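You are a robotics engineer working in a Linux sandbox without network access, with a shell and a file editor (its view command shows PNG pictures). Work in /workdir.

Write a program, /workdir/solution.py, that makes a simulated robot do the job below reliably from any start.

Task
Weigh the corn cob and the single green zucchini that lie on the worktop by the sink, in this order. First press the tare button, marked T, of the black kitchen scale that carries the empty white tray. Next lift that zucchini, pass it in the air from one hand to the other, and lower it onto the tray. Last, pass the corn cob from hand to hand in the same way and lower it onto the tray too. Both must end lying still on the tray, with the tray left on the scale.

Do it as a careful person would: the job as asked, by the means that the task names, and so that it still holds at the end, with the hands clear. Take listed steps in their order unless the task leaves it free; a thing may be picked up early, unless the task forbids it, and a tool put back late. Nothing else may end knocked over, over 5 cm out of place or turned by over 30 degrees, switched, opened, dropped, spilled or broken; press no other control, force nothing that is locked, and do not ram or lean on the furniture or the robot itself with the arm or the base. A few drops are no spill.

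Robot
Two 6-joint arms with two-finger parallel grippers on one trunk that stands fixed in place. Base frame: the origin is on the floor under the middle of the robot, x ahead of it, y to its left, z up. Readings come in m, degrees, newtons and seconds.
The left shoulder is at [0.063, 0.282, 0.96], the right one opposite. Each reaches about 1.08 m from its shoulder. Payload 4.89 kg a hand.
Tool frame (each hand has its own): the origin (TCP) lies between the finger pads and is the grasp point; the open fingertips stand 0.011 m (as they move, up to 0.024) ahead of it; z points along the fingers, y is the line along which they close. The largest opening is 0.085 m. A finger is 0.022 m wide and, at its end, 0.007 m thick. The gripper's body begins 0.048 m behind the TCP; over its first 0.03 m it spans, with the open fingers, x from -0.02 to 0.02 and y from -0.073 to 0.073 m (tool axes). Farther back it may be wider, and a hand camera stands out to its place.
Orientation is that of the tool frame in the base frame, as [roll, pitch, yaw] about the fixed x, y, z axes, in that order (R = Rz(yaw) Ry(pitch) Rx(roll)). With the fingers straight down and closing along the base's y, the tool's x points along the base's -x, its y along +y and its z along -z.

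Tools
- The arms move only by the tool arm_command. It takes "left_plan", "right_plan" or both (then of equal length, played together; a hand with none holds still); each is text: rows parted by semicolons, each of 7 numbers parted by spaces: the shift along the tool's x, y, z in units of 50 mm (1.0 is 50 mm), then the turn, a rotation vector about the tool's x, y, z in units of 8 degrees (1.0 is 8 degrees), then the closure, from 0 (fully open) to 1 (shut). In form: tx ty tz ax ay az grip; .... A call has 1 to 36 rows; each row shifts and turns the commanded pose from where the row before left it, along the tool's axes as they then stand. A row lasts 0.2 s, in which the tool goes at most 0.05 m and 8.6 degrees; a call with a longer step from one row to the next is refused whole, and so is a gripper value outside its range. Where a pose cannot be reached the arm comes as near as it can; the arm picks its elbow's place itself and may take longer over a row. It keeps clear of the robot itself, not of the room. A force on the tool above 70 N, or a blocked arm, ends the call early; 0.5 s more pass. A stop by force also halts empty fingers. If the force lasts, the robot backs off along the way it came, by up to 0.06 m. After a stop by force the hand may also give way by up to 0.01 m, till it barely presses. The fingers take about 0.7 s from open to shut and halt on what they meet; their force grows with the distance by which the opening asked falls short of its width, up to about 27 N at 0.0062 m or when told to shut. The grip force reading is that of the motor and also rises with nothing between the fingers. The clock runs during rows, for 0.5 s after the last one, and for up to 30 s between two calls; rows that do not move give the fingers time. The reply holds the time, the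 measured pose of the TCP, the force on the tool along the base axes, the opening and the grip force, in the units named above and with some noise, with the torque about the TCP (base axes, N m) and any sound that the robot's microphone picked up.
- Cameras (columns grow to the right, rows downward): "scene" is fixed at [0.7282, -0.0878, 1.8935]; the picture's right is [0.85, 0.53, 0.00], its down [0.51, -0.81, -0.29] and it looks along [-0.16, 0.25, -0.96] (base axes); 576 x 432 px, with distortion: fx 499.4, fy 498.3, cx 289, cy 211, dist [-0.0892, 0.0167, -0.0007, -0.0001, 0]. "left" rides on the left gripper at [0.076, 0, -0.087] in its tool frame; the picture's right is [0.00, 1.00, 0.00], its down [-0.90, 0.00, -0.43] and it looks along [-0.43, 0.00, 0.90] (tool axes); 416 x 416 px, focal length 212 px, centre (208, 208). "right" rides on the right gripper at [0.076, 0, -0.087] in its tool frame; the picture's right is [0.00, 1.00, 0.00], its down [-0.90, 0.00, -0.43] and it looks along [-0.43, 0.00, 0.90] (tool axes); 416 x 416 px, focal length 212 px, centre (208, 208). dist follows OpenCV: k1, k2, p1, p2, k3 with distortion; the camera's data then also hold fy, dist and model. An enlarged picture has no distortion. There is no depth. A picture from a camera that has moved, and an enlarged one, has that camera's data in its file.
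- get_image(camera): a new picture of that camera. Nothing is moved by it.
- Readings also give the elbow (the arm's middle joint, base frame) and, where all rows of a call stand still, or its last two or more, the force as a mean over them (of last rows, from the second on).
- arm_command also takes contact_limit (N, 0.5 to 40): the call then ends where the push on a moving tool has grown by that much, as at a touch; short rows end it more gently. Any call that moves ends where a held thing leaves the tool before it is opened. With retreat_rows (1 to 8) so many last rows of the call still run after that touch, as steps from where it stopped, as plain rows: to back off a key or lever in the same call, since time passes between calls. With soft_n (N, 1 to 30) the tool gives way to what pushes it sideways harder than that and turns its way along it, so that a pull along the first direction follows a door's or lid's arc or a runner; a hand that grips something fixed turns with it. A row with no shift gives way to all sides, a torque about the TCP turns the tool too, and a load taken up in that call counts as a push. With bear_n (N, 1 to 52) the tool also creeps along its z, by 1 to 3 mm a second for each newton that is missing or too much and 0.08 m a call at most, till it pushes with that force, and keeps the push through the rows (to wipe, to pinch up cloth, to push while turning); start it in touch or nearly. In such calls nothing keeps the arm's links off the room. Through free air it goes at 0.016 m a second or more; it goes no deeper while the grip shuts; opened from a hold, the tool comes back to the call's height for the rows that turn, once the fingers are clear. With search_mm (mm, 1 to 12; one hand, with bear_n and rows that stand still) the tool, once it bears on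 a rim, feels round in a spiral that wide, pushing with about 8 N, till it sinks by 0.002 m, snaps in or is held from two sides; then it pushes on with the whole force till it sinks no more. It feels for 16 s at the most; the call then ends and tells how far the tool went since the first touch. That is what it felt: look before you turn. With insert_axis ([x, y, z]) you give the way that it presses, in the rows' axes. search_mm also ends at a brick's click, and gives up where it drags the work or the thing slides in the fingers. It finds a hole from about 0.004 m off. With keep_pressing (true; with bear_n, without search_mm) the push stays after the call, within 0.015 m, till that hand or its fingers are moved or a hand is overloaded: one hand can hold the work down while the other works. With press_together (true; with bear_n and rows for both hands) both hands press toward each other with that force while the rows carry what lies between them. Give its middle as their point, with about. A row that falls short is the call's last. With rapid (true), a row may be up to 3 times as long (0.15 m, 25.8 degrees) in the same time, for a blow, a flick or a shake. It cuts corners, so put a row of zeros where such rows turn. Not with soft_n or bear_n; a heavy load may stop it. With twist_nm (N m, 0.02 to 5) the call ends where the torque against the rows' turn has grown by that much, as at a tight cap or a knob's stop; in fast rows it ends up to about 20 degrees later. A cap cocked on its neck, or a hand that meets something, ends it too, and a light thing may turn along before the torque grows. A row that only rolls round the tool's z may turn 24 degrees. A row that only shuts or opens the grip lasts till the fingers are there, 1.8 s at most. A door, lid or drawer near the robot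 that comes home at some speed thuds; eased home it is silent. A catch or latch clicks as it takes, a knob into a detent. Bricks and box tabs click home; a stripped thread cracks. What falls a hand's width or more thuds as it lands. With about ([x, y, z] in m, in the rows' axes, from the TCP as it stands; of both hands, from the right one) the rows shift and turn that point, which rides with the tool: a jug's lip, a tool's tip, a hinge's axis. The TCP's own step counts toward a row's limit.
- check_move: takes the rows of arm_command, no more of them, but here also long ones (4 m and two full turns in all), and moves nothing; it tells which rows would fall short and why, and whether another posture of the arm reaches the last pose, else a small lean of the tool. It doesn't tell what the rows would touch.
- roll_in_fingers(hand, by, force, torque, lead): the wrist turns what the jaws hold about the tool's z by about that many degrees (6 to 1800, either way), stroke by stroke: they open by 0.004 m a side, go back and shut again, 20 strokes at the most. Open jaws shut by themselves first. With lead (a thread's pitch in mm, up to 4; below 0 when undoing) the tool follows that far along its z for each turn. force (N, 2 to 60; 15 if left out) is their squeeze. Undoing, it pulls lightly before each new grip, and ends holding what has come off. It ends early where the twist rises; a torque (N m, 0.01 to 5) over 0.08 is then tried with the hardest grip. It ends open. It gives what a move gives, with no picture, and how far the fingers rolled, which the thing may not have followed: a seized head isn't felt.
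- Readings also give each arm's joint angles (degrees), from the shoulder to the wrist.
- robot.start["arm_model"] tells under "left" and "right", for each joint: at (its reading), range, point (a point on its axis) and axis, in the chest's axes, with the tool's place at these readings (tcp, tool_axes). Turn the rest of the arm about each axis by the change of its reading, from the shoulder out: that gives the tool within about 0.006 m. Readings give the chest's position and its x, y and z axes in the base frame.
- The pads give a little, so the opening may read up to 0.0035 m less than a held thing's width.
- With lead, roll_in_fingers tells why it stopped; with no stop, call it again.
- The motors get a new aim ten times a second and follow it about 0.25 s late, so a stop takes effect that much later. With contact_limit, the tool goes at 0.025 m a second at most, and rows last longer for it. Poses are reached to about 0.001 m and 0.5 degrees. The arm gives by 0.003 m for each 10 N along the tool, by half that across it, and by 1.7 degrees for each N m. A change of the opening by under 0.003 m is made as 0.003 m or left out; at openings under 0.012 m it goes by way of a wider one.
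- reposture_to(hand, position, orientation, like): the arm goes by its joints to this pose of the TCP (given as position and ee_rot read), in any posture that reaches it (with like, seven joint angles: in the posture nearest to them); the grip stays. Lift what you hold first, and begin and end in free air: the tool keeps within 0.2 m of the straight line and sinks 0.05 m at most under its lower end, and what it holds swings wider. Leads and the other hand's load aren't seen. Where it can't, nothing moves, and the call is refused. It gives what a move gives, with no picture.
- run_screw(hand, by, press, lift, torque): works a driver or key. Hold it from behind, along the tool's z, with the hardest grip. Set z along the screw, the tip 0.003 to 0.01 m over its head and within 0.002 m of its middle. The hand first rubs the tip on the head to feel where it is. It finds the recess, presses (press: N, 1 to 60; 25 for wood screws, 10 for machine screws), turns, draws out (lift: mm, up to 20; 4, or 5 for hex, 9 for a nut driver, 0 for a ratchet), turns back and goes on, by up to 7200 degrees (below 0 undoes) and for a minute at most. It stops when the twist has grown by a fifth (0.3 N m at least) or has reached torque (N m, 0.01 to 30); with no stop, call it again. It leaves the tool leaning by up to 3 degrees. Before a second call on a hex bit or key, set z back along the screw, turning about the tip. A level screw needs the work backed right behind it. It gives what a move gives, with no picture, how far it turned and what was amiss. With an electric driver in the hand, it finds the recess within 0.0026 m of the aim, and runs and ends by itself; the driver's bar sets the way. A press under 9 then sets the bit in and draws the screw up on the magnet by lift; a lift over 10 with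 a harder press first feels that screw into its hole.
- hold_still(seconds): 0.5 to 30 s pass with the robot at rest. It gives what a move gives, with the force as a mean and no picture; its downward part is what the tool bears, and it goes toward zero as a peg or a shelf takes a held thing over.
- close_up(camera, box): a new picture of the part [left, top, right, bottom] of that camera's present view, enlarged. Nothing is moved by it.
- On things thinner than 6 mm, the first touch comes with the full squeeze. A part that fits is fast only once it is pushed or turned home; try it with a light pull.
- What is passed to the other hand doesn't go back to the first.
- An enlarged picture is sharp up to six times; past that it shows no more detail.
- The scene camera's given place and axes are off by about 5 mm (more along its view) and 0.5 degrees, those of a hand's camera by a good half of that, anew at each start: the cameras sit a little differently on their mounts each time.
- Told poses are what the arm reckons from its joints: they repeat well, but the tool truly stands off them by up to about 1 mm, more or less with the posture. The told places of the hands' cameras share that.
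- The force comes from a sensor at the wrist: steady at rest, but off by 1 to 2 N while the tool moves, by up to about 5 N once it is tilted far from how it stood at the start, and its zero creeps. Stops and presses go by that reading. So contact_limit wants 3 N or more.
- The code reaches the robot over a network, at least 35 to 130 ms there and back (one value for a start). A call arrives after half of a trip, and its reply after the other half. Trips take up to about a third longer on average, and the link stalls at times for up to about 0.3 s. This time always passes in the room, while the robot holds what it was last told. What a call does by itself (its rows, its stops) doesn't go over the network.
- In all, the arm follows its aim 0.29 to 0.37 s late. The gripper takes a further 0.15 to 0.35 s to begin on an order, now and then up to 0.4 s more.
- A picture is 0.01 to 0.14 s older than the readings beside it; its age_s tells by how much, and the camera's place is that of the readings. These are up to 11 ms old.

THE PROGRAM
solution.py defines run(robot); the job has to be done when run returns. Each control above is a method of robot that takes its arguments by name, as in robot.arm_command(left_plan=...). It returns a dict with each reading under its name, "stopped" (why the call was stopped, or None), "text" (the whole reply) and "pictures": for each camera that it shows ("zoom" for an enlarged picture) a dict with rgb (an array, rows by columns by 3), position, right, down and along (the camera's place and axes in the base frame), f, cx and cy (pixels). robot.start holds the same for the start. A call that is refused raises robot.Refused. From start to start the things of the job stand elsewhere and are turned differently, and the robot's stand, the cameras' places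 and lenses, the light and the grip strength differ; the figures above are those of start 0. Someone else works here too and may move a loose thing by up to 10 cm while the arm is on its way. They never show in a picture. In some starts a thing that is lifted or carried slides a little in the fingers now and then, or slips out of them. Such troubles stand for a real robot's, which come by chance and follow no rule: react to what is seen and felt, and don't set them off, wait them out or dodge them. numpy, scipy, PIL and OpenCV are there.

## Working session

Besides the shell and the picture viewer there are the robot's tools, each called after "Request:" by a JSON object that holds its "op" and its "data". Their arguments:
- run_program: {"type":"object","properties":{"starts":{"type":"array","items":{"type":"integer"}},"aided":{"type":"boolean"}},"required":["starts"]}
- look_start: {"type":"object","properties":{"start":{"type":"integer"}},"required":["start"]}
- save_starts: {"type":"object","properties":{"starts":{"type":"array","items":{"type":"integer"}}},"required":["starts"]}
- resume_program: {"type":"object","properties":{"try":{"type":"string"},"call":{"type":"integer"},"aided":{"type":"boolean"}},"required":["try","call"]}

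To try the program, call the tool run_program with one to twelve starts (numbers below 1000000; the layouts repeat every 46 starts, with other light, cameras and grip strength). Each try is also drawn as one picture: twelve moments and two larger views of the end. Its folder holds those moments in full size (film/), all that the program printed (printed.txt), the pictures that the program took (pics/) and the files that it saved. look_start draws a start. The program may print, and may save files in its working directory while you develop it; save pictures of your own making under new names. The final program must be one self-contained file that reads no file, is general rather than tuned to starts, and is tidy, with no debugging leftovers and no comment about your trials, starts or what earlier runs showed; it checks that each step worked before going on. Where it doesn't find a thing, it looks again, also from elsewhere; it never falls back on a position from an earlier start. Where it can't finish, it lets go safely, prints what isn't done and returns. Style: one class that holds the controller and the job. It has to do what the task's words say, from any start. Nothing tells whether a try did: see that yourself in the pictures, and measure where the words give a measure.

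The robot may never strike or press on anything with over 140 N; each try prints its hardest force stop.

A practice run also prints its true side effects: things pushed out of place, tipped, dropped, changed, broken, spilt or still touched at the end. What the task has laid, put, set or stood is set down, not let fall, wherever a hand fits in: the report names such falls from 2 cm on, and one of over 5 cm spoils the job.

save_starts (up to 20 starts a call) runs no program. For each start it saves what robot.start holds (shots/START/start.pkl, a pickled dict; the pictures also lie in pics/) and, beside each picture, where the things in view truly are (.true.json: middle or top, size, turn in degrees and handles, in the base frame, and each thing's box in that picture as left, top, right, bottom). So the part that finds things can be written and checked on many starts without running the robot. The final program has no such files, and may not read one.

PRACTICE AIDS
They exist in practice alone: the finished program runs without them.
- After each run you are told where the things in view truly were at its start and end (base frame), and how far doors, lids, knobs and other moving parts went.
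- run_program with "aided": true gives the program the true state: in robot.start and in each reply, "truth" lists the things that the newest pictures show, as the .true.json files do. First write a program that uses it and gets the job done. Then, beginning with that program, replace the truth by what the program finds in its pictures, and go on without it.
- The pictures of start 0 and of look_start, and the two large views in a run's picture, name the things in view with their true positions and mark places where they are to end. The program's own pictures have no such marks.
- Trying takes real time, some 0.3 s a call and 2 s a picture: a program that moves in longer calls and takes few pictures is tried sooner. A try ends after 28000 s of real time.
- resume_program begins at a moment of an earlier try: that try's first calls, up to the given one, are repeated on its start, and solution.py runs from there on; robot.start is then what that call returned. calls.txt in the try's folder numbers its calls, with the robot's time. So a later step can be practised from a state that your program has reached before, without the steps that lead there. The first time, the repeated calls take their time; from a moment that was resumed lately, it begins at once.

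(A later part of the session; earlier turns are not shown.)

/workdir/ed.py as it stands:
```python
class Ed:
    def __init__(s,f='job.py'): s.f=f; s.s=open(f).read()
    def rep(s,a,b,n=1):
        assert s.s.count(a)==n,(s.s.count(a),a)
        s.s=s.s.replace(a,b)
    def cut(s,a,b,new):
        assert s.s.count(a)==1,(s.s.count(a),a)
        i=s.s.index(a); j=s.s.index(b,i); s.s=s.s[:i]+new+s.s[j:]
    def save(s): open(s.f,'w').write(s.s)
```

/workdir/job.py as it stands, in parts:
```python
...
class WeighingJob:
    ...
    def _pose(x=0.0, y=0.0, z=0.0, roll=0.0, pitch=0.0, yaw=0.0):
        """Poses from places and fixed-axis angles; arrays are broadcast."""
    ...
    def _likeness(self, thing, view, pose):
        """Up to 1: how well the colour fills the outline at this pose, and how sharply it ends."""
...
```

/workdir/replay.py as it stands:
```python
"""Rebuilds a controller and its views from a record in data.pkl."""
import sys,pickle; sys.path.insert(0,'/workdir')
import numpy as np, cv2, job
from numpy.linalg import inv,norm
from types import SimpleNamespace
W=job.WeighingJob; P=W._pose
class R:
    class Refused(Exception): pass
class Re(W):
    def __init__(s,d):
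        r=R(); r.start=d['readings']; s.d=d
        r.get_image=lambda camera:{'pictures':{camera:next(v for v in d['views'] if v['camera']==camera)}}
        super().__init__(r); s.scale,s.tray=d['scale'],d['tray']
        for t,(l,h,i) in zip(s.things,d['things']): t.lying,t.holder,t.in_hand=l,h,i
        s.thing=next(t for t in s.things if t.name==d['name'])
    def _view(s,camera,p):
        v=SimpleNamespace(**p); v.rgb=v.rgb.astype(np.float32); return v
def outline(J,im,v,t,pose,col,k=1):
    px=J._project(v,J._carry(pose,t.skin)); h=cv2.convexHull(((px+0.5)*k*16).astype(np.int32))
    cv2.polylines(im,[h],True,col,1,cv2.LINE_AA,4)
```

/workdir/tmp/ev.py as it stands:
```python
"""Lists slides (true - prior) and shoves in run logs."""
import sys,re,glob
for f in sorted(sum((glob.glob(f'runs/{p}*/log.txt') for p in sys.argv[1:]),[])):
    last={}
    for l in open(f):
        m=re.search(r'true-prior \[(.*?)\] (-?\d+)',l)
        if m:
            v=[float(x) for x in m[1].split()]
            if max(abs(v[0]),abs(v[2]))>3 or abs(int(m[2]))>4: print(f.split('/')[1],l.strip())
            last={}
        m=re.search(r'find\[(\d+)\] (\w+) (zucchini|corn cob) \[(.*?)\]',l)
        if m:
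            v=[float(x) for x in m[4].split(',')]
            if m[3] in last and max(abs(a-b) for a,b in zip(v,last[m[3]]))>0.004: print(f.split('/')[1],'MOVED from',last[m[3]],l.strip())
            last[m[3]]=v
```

View /workdir/tmp/m.png

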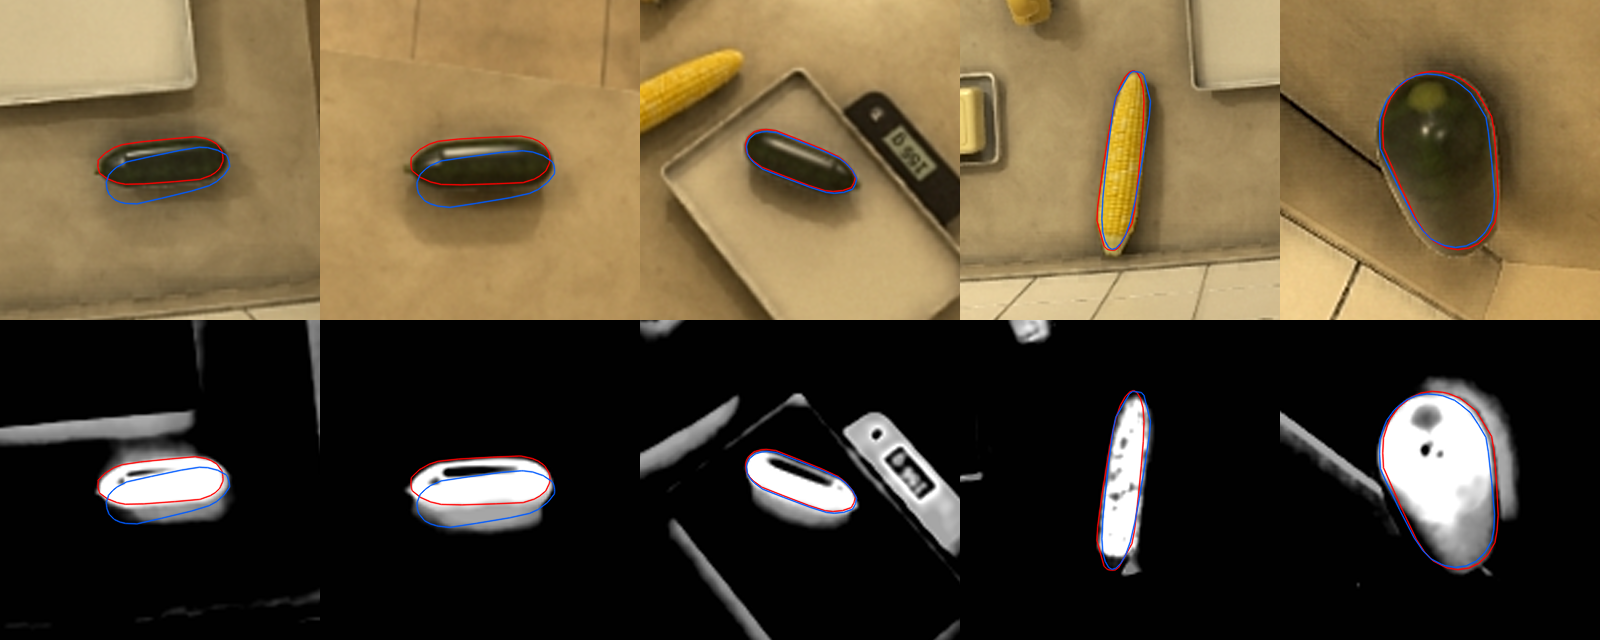

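```bash
cd /workdir && python3 - <<'E'
from ed import Ed
e=Ed()
e.rep('''        view.green, view.blue = view.light - red, blue - (red + view.light) / 2
''','''        view.green, view.blue = view.light - red, blue - (red + view.light) / 2
        glint = cv2.getStructuringElement(cv2.MORPH_ELLIPSE, (7, 7))
        view.matt = cv2.morphologyEx(np.ascontiguousarray(view.light), cv2.MORPH_OPEN, glint)
''')
e.rep("(-0.65 - view.light + 2 * np.clip","(-0.7 - view.matt + 2 * np.clip")
e.rep("np.nan, -view.light if thing.name","np.nan, -view.matt if thing.name")
e.rep('''            starts = [guess, guess @ self._pose(x=thing.coloured_from + thing.stations[-1], yaw=180)]
''','''            turned = guess @ self._pose(x=thing.coloured_from + thing.stations[-1], yaw=180)
            starts = [pose @ self._pose(y=y) for pose in (guess, turned) for y in (-0.01, 0, 0.01)]
''')
e.rep("map(climb, starts[:3])","map(climb, starts[:4])")
e.save()
E
export OMP_NUM_THREADS=1; V=2 python3 evalv.py find 0 007 008 009;  V=2 python3 evalv.py track 2 007 008 009
```

```text
(False, 'c') 29 bad 1 mean [-0.2 -0.1  0.5 -0. ] sd [1.5 1.5 0.  0.4] max [4.1 4.7 0.5 0.9] x [0.74, 0.8, 0.87, 0.9]
   low [('008_start3', 20, 0.74), ('009_start22', 20, 0.78), ('008_start7', 20, 0.78), ('008_start3', 58, 0.8), ('008_start11', 20, 0.81)] flip []
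     008_start3 20 [-4.1 -4.7  0.5  0.3] 0.74
(False, 'z') 24 bad 2 mean [-0.5  0.1 -1.3  7.5] sd [ 1.9  1.3  0.  35.5] max [  5.8   4.4   1.3 178. ] x [0.65, 0.85, 0.94, 0.97]
   low [('008_start5', 8, 0.65), ('008_start6', 8, 0.8), ('009_start13', 8, 0.84), ('007_start0', 8, 0.88), ('009_start20', 8, 0.88)] flip [('008_start6', 8)]
     008_start5 8 [-5.8  4.4 -1.3  1.1] 0.65
     008_start6 8 [ -3.7   3.   -1.3 178. ] 0.8
(True, 'c') 53 bad 17 mean [-1.  -0.9  0.   3.5] sd [ 2.6  3.1  0.5 24.3] max [  6.5   7.3   0.5 178.9] x [0.84, 0.87, 0.91, 0.95]
   low [('008_start3', 7, 0.84), ('009_start13', 28, 0.84), ('008_start10', 28, 0.84), ('007_start1', 28, 0.86), ('008_start6', 7, 0.87)] flip [('008_start6', 7)]
     007_start1 28 [-6.5 -2.3 -0.5  1.1] 0.86
     008_start3 36 [ 2.  -6.2  0.5 -0.9] 0.95
(True, 'z') 49 bad 1 mean [ 0.3  0.2 -1.1  0.2] sd [2.  1.8 0.7 0.6] max [5.7 5.1 2.3 1.2] x [0.83, 0.94, 0.98, 1.0]
   low [('009_start13', 15, 0.83), ('009_start12', 15, 0.93), ('009_start18', 6, 0.93), ('009_start17', 28, 0.94), ('008_start9', 15, 0.94)] flip []
     008_start9 6 [ 5.7 -5.1 -1.3 -0.4] 0.98
(1, 'c') 88 bad 35 mean [ 0.7  3.1 -0.9] sd [8.6 5.5 5. ] max [30.9 27.1 14.2] x [0.22, 0.24, 0.27, 0.39]
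     007_start1 21 [ 0.4  6.1 -3.1] 0.23
     007_start1 22 [0.1 6.1 0.2] 0.24
(1, 'z') 72 bad 24 mean [-1.1  4.6 -0.8] sd [ 5.9  7.9 13.8] max [39.7 34.2 46.5] x [0.22, 0.25, 0.28, 0.46]
     007_start0 9 [-2.7  3.8 10.3] 0.26
     007_start1 10 [  9.3  13.1 -28.6] 0.29
(2, 'c') 48 bad 3 mean [-0.3  0.9  0.7] sd [2.4 2.1 2.4] max [14.7  8.6  8.1] x [0.42, 0.48, 0.53, 0.72]
     008_start3 24 [-14.7   5.3   3.4] 0.51
     009_start13 24 [ 1.5  8.6 -6.6] 0.52
(2, 'z') 48 bad 1 mean [-0.2  0.5 -0.1] sd [1.8 1.9 2. ] max [5.8 7.4 6.8] x [0.46, 0.48, 0.54, 0.74]
     009_start20 11 [1.7 7.4 6.8] 0.58
```

```bash
cd /workdir && python3 - <<'E'
from ed import Ed
e=Ed()
e.rep("if self._likeness(thing, view, lying) > 0.62:","if self._likeness(thing, view, lying) > (0.65 if near is None else 0.55):")
e.save()
E
cat solution.py
```

```text
import sys; sys.path.insert(0,'/workdir')
import dev
def run(robot): dev.go(robot,False)
```

Request:
{"op": "run_program", "data": {"starts": [24,25,26,27,28,29,49,51,52], "aided": true}}

```text
start 24: the program ran to its end; ended at 198 s after 100 calls; force stops 0; side effects: none; picture: runs/010_start24/film.png
truly, at the start (base frame, m): kitchen scale tare button middle [0.721, -0.125, 0.929], slid to -0.0 (shut 0.0, open 0.002); zucchini middle [0.692, 0.142, 0.933], turned -79.0 degrees; corn tray middle [0.847, -0.07, 0.937], turned -90.0 degrees; corn cob middle [0.628, -0.139, 0.933], turned 97.0 degrees; scrubbing brush middle [0.76, -0.43, 0.952], turned -170.0 degrees; sponge middle [0.77, -0.63, 0.926]; kitchen scale middle [0.807, -0.07, 0.919], turned -90.0 degrees
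truly, at the end (base frame, m): kitchen scale tare button middle [0.721, -0.125, 0.929], slid to -0.0 (shut 0.0, open 0.002); zucchini middle [0.878, -0.066, 0.952], turned -103.0 degrees; corn tray middle [0.847, -0.07, 0.937], turned -90.0 degrees; corn cob middle [0.807, -0.052, 0.955], turned 89.0 degrees
truly, parts that move: kitchen scale tare button slides from 0 (shut) to 2 (open) mm: -0 at the start, -0 to 1.6 on the way, -0 at the end
The scale is tared.
The zucchini has passed from the left hand to the right.
The zucchini lies on the tray.
The corn cob has passed from the right hand to the left.
The corn cob lies on the tray.
Done: the zucchini and the corn cob lie still on the tared scale's tray.

start 25: the program ran to its end; ended at 214 s after 96 calls; force stops 0; side effects: none; picture: runs/010_start25/film.png
truly, at the start (base frame, m): kitchen scale tare button middle [0.764, -0.022, 0.929], slid to -0.0 (shut 0.0, open 0.002); zucchini middle [0.634, 0.271, 0.933], turned -139.0 degrees; corn tray middle [0.89, 0.033, 0.937], turned -90.0 degrees; corn cob middle [0.91, -0.163, 0.933], turned 179.0 degrees
truly, at the end (base frame, m): kitchen scale tare button middle [0.764, -0.022, 0.929], slid to -0.0 (shut 0.0, open 0.002); zucchini middle [0.919, -0.007, 0.953], turned -105.0 degrees; corn tray middle [0.89, 0.033, 0.937], turned -90.0 degrees; corn cob middle [0.853, 0.048, 0.955], turned 81.0 degrees
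truly, parts that move: kitchen scale tare button slides from 0 (shut) to 2 (open) mm: -0 at the start, -0 to 1.7 on the way, -0 at the end
The scale is tared.
The zucchini has passed from the left hand to the right.
The zucchini lies on the tray.
The corn cob has passed from the right hand to the left.
The corn cob lies on the tray.
Done: the zucchini and the corn cob lie still on the tared scale's tray.

start 26: the program ran to its end; ended at 222 s after 96 calls; force stops 0; side effects: none; picture: runs/010_start26/film.png
truly, at the start (base frame, m): kitchen scale tare button middle [0.849, -0.025, 0.929], slid to -0.0 (shut 0.0, open 0.002); zucchini middle [0.793, 0.215, 0.933], turned -90.0 degrees; corn tray middle [0.975, 0.03, 0.937], turned -90.0 degrees; corn cob middle [0.888, -0.202, 0.933], turned -167.0 degrees; scrubbing brush middle [0.888, -0.329, 0.952], turned -170.0 degrees
truly, at the end (base frame, m): kitchen scale tare button middle [0.849, -0.025, 0.929], slid to -0.0 (shut 0.0, open 0.002); zucchini middle [0.961, -0.049, 0.953], turned 166.0 degrees; corn tray middle [0.975, 0.03, 0.937], turned -90.0 degrees; corn cob middle [0.975, 0.061, 0.955], turned -53.0 degrees
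truly, parts that move: kitchen scale tare button slides from 0 (shut) to 2 (open) mm: -0 at the start, -0 to 1.7 on the way, -0 at the end
The scale is tared.
The zucchini has passed from the left hand to the right.
The zucchini lies on the tray.
The corn cob has passed from the right hand to the left.
The corn cob lies on the tray.
Done: the zucchini and the corn cob lie still on the tared scale's tray.

start 27: the program ran to its end; ended at 209 s after 94 calls; force stops 0; side effects: none; picture: runs/010_start27/film.png
truly, at the start (base frame, m): kitchen scale tare button middle [0.814, 0.027, 0.929], slid to -0.0 (shut 0.0, open 0.002); zucchini middle [1.075, 0.332, 0.933], turned -175.0 degrees; corn tray middle [0.94, 0.082, 0.937], turned -90.0 degrees; corn cob middle [0.932, -0.173, 0.933], turned 179.0 degrees; scrubbing brush middle [0.853, -0.278, 0.952], turned -170.0 degrees
truly, at the end (base frame, m): kitchen scale tare button middle [0.814, 0.027, 0.929], slid to -0.0 (shut 0.0, open 0.002); zucchini middle [0.955, 0.01, 0.955], turned 45.0 degrees; corn tray middle [0.94, 0.082, 0.937], turned -90.0 degrees; corn cob middle [0.94, 0.112, 0.955], turned 53.0 degrees
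truly, parts that move: kitchen scale tare button slides from 0 (shut) to 2 (open) mm: -0 at the start, -0 to 1.6 on the way, -0 at the end
The scale is tared.
The zucchini has passed from the left hand to the right.
The zucchini lies on the tray.
The corn cob has passed from the right hand to the left.
The corn cob lies on the tray.
Done: the zucchini and the corn cob lie still on the tared scale's tray.

start 28: the program ran to its end; ended at 200 s after 91 calls; force stops 0; side effects: none; picture: runs/010_start28/film.png
truly, at the start (base frame, m): kitchen scale tare button middle [0.873, -0.075, 0.929], slid to -0.0 (shut 0.0, open 0.002); zucchini middle [0.803, 0.125, 0.933], turned 166.0 degrees; corn tray middle [0.999, -0.02, 0.937], turned -90.0 degrees; corn cob middle [0.831, -0.25, 0.933], turned -177.0 degrees
truly, at the end (base frame, m): kitchen scale tare button middle [0.873, -0.075, 0.929], slid to -0.0 (shut 0.0, open 0.002); zucchini middle [0.985, -0.106, 0.953], turned 162.0 degrees; corn tray middle [0.999, -0.02, 0.937], turned -90.0 degrees; corn cob middle [0.999, 0.013, 0.955], turned -53.0 degrees
truly, parts that move: kitchen scale tare button slides from 0 (shut) to 2 (open) mm: -0 at the start, -0 to 1.7 on the way, -0 at the end
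The scale is tared.
The zucchini has passed from the left hand to the right.
The zucchini lies on the tray.
The corn cob has passed from the right hand to the left.
The corn cob lies on the tray.
Done: the zucchini and the corn cob lie still on the tared scale's tray.

start 29: the program ran to its end; ended at 201 s after 96 calls; force stops 0; side effects: none; picture: runs/010_start29/film.png
truly, at the start (base frame, m): kitchen scale tare button middle [0.764, -0.178, 0.929], slid to -0.0 (shut 0.0, open 0.002); zucchini middle [0.785, 0.189, 0.933], turned -129.0 degrees; corn tray middle [0.89, -0.123, 0.937], turned -90.0 degrees; corn cob middle [0.817, -0.336, 0.933], turned -173.0 degrees; scrubbing brush middle [0.803, -0.483, 0.952], turned -170.0 degrees; sponge middle [0.77, -0.63, 0.926]
truly, at the end (base frame, m): kitchen scale tare button middle [0.764, -0.178, 0.929], slid to -0.0 (shut 0.0, open 0.002); zucchini middle [0.854, -0.184, 0.953], turned -75.0 degrees; corn tray middle [0.89, -0.123, 0.937], turned -90.0 degrees; corn cob middle [0.894, -0.094, 0.955], turned -59.0 degrees
truly, parts that move: kitchen scale tare button slides from 0 (shut) to 2 (open) mm: -0 at the start, -0 to 1.5 on the way, -0 at the end
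The scale is tared.
The zucchini has passed from the left hand to the right.
The zucchini lies on the tray.
The corn cob has passed from the right hand to the left.
The corn cob lies on the tray.
Done: the zucchini and the corn cob lie still on the tared scale's tray.

start 49: the program ran to its end; ended at 202 s after 89 calls; force stops 0; side effects: none; picture: runs/010_start49/film.png
truly, at the start (base frame, m): kitchen scale tare button middle [0.888, -0.075, 0.929], slid to -0.0 (shut 0.0, open 0.002); zucchini middle [0.936, 0.241, 0.933], turned -113.0 degrees; corn tray middle [1.014, -0.02, 0.937], turned -90.0 degrees; corn cob middle [1.052, -0.3, 0.933], turned -89.0 degrees
truly, at the end (base frame, m): kitchen scale tare button middle [0.888, -0.075, 0.929], slid to -0.0 (shut 0.0, open 0.002); zucchini middle [1.011, -0.091, 0.952], turned -12.0 degrees; corn tray middle [1.014, -0.02, 0.937], turned -90.0 degrees; corn cob middle [1.009, 0.022, 0.955], turned 126.0 degrees
truly, parts that move: kitchen scale tare button slides from 0 (shut) to 2 (open) mm: -0 at the start, -0 to 2 on the way, -0 at the end
The scale is tared.
The zucchini has passed from the left hand to the right.
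The zucchini lies on the tray.
The corn cob has passed from the right hand to the left.
The corn cob lies on the tray.
Done: the zucchini and the corn cob lie still on the tared scale's tray.

start 51: the program ran to its end; ended at 221 s after 93 calls; force stops 0; side effects: none; picture: runs/010_start51/film.png
truly, at the start (base frame, m): kitchen scale tare button middle [0.873, -0.075, 0.929], slid to -0.0 (shut 0.0, open 0.002); zucchini middle [1.105, 0.265, 0.933], turned 53.0 degrees; corn tray middle [0.999, -0.02, 0.937], turned -90.0 degrees; corn cob middle [0.76, -0.158, 0.933], turned -1.0 degrees; scrubbing brush middle [0.912, -0.38, 0.952], turned -170.0 degrees; sponge middle [0.77, -0.58, 0.926]
truly, at the end (base frame, m): kitchen scale tare button middle [0.873, -0.075, 0.929], slid to -0.0 (shut 0.0, open 0.002); zucchini middle [1.003, -0.105, 0.955], turned 166.0 degrees; corn tray middle [0.999, -0.02, 0.937], turned -90.0 degrees; corn cob middle [0.996, 0.021, 0.955], turned 127.0 degrees
truly, parts that move: kitchen scale tare button slides from 0 (shut) to 2 (open) mm: -0 at the start, -0 to 1.7 on the way, -0 at the end
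The scale is tared.
The zucchini has passed from the left hand to the right.
The zucchini lies on the tray.
The corn cob has passed from the right hand to the left.
The corn cob lies on the tray.
Done: the zucchini and the corn cob lie still on the tared scale's tray.

start 52: the program ran to its end; ended at 221 s after 100 calls; force stops 0; side effects: none; picture: runs/010_start52/film.png
truly, at the start (base frame, m): kitchen scale tare button middle [0.764, 0.021, 0.929], slid to -0.0 (shut 0.0, open 0.002); zucchini middle [1.055, 0.185, 0.933], turned -90.0 degrees; corn tray middle [0.89, 0.076, 0.937], turned -90.0 degrees; corn cob middle [1.068, -0.169, 0.933], turned 169.0 degrees; scrubbing brush middle [0.803, -0.284, 0.952], turned -170.0 degrees
truly, at the end (base frame, m): kitchen scale tare button middle [0.764, 0.021, 0.929], slid to -0.0 (shut 0.0, open 0.002); zucchini middle [0.907, -0.009, 0.952], turned -136.0 degrees; corn tray middle [0.891, 0.076, 0.937], turned -91.0 degrees; corn cob middle [0.884, 0.094, 0.955], turned 57.0 degrees
truly, parts that move: kitchen scale tare button slides from 0 (shut) to 2 (open) mm: -0 at the start, -0 to 1.6 on the way, -0 at the end
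The scale is tared.
The zucchini has passed from the left hand to the right.
The zucchini lies on the tray.
The corn cob has passed from the right hand to the left.
The corn cob lies on the tray.
Done: the zucchini and the corn cob lie still on the tared scale's tray.
```

```bash
cd /workdir && python3 tmp/ev.py 010; echo; grep -h "track.* 1 \(left\|right\) gain" runs/010*/log.txt | awk '{print $5}' | sort -n | tr '\n' ' '; echo; cut -c1-150 runs/010_start52/log.txt; cut -c1-150 runs/010_start24/log.txt | grep -v "find\|panel"
```

```text
010_start25 track[83] 1 left gain 0.07 gap 0.0456 true-prior [ 4. -0. -5.] 1 err [-6.  0.  2.] 5 skew 2
010_start27 track[27] 1 left gain 0.00 gap 0.0412 true-prior [ 6. -0. -8.] -179 err [-7.  0.  7.] 178 skew 0
010_start27 track[31] 2 left gain 0.06 gap 0.0412 true-prior [ 6.  0. -7.] -180 err [-11.  -0.   6.] -177 skew 0
010_start27 track[38] 2 right gain 0.01 gap 0.0421 true-prior [-11.   0.   6.] -177 err [ 9. -0. -4.] 179 skew -1
010_start27 track[41] 1 right gain 0.16 gap 0.0421 true-prior [-9.  0.  4.] -179 err [ 3. -0. 23.] 173 skew 0
010_start27 track[44] 2 right gain 0.00 gap 0.0421 true-prior [-9.  0.  4.] -179 err [ 7. -0. -2.] -179 skew 0
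010_start28 track[75] 2 left gain 0.22 gap 0.0475 true-prior [-2. -0.  4.] 0 err [2. 0. 1.] -1 skew 0
010_start49 track[61] 1 right gain -0.00 gap 0.0475 true-prior [-5.  0.  1.] 0 err [ 6. -0.  0.] -1 skew 0
010_start51 track[27] 1 left gain 0.18 gap 0.0416 true-prior [-9.  3.  7.] 2 err [ 0. -3.  6.] -5 skew 5
010_start51 track[30] 2 left gain 0.17 gap 0.0416 true-prior [-9.  3.  7.] 2 err [ 2. -3. -0.] -3 skew 5
010_start51 track[42] 2 right gain 0.11 gap 0.0413 true-prior [-5.  0.  5.] 3 err [ 8. -0. -1.] -6 skew -2
010_start51 track[46] 1 right gain 0.01 gap 0.0413 true-prior [-7.  1.  0.] 7 err [ 8. -1.  5.] -13 skew -2
010_start51 track[77] 2 left gain -0.00 gap 0.0455 true-prior [ 2.  1. -4.] -4 err [-3. -1.  7.] 4 skew -2
010_start51 track[80] 1 left gain 0.01 gap 0.0455 true-prior [ 2.  1. -6.] 3 err [ 4. -1. 24.] 4 skew -3
010_start52 track[49] 2 right gain 0.04 gap 0.042 true-prior [ 2.  1. -1.] 7 err [-1. -1.  1.] -2 skew 0
010_start52 track[87] 1 left gain 0.02 gap 0.0472 true-prior [ 5. -1. -9.] -11 err [-24.   1.  10.] -5 skew 4

-0.01 -0.01 -0.00 -0.00 -0.00 -0.00 -0.00 0.00 0.00 0.00 0.00 0.01 0.01 0.01 0.01 0.01 0.01 0.02 0.02 0.02 0.02 0.03 0.03 0.04 0.04 0.04 0.06 0.07 0.07 0.08 0.09 0.13 0.15 0.16 0.17 0.18 0.25 
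  cal left [0.5 2.5 1.5]
  cal right [-0.5  2.2 -1.2]
  panel scene [-5.7  3.5] 0.1 False
  find[5] scene zucchini [1.055, 0.185, 0.933] -90.0 0 err [-8.  2. -1.] 0
  find[5] scene corn cob [1.068, -0.169, 0.933] 169.0 2 err [-5.  6.  0.] 2
  panel left [ 1.2 -0.4] 0.7 False
  [11 t19.5] left [0.7658, 0.0209, 0.9527] [-0.1, 0.3, 2.6] 0.0 heard: click / stopped in row 13 (left hand): the force on the tool changed by as much
  panel left [ 1.1 -0.4] 0.6 True
The scale is tared.
  panel scene [ 1.3 -0.2] 0.3 True
  find[18] scene zucchini [1.055, 0.185, 0.933] -90.0 0 err [-1. -2. -1.] 0
  find[18] scene corn cob [1.068, -0.169, 0.933] 169.0 2 err [1. 2. 0.] 2
  find[21] left zucchini [1.055, 0.185, 0.933] -90.0 0 err [ 1.  4. -1.] 177
  find[23] left zucchini [1.055, 0.185, 0.933] -90.0 0 err [ 0. -3. -1.] -1
  find[25] left zucchini [1.055, 0.185, 0.933] -90.0 0 err [ 0. -6. -1.] -4
  find[27] left zucchini [1.055, 0.185, 0.933] -90.0 0 err [ 0. -3. -1.] -2
  find[30] left zucchini [1.055, 0.185, 0.933] -90.0 0 err [ 1. -2. -1.] 0
  find[32] left zucchini [1.055, 0.185, 0.933] -90.0 0 err [ 1. -1. -1.] 0
  track[38] 1 left gain -0.00 gap 0.0408 true-prior [0. 1. 1.] 3 err [-0. -1.  0.] -3 skew 2
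  track[42] 2 left gain 0.01 gap 0.0408 true-prior [-0.  0.  1.] 3 err [ 1. -0.  2.] 2 skew 2
  track[49] 2 right gain 0.04 gap 0.042 true-prior [ 2.  1. -1.] 7 err [-1. -1.  1.] -2 skew 0
The zucchini has passed from the left hand to the right.
  track[52] 1 right gain -0.00 gap 0.042 true-prior [ 1.  1. -1.] -2 err [ 1. -1.  5.] 8 skew -1
  [55 t117.9] right [0.8912, -0.0177, 0.9591] [0.0, -0.2, 1.5] 0.042 stopped in row 12 (right hand): the force on the tool changed by as much as was a
  panel scene [ 1.3 -0.2] 0.3 False
  find[61] scene zucchini [0.907, -0.009, 0.952] -136.0 63 err [-0. -0.  1.] 0
  find[61] scene corn cob [1.068, -0.169, 0.933] 169.0 2 err [1. 2. 0.] 2
The zucchini lies on the tray.
  panel scene [ 1.3 -0.2] 0.3 False
  find[63] scene zucchini [0.907, -0.009, 0.952] -136.0 63 err [-0. -0.  1.] 0
  find[63] scene corn cob [1.068, -0.169, 0.933] 169.0 2 err [1. 2. 0.] 2
  find[66] right corn cob [1.068, -0.169, 0.933] 169.0 2 err [-1. -1.  0.] -1
  track[72] 1 right gain 0.03 gap 0.0452 true-prior [-0. -1.  0.] 1 err [-1.  1. -1.] 1 skew -1
  track[76] 2 right gain 0.04 gap 0.0452 true-prior [-1. -0.  0.] 1 err [-0.  0.  0.] 0 skew -1
  track[83] 2 left gain 0.03 gap 0.0472 true-prior [3. 0. 1.] 0 err [-7. -0. 14.] -7 skew -1
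The corn cob has passed from the right hand to the left.
  track[87] 1 left gain 0.02 gap 0.0472 true-prior [ 5. -1. -9.] -11 err [-24.   1.  10.] -5 skew 4
  [90 t202.1] left [0.872, 0.0772, 0.9733] [0.1, 0.2, -2.0] 0.0472 stopped in row 13 (left hand): the force on the tool changed by as much as was aske
  panel scene [ 1.3 -0.2] 0.3 False
  find[96] scene zucchini [0.907, -0.009, 0.952] -136.0 63 err [-0. -0.  1.] 0
  find[96] scene corn cob [0.884, 0.094, 0.955] 57.0 46 err [-1. -3. -1.] -1
The corn cob lies on the tray.
  panel scene [ 1.3 -0.2] 0.3 False
  find[99] scene zucchini [0.907, -0.009, 0.952] -136.0 63 err [-0. -0.  1.] 0
  find[99] scene corn cob [0.884, 0.094, 0.955] 57.0 46 err [-0. -3. -1.] -1
Done: the zucchini and the corn cob lie still on the tared scale's tray.
  cal left [-2.3  0.8  4.5]
  cal right [ 0.2 -1.2  2.8]
  [11 t19.9] right [0.7218, -0.1252, 0.9524] [0.4, 0.0, 2.4] 0.0 heard: click / stopped in row 12 (right hand): the force on the tool changed by as mu
The scale is tared.
  track[29] 1 left gain 0.01 gap 0.0423 true-prior [ 2. -0. -1.] 1 err [1. 0. 0.] -5 skew 1
  track[33] 2 left gain -0.02 gap 0.0423 true-prior [ 2.  0. -0.] 0 err [-1. -0.  1.] 0 skew 2
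  track[40] 2 right gain -0.01 gap 0.0432 true-prior [ 1.  1. -1.] -2 err [-0. -1.  0.] 0 skew 1
The zucchini has passed from the left hand to the right.
  track[43] 1 right gain 0.02 gap 0.0432 true-prior [-0.  0.  1.] -2 err [-1. -0. -1.] 4 skew 1
  [46 t93.8] right [0.8752, -0.0905, 0.9622] [0.0, -0.3, 1.3] 0.0432 stopped in row 10 (right hand): the force on the tool changed by as much as was a
The zucchini lies on the tray.
  track[65] 1 right gain 0.00 gap 0.0477 true-prior [2. 1. 1.] 0 err [-2. -1.  2.] 1 skew 1
  track[69] 2 right gain 0.03 gap 0.0477 true-prior [3. 0. 2.] 0 err [-3. -0.  0.] -1 skew 0
  track[76] 2 left gain 0.07 gap 0.0459 true-prior [ 1. -0. -1.] -1 err [-2.  0.  2.] 0 skew 1
The corn cob has passed from the right hand to the left.
  track[79] 1 left gain -0.00 gap 0.0459 true-prior [ 3. -0. -2.] 0 err [-3.  0.  2.] 1 skew 1
  [82 t167.9] left [0.806, -0.0333, 0.9625] [-0.6, 1.0, -2.1] 0.0459 stopped in row 11 (left hand): the force on the tool changed by as much as was as
The corn cob lies on the tray.
Done: the zucchini and the corn cob lie still on the tared scale's tray.
```

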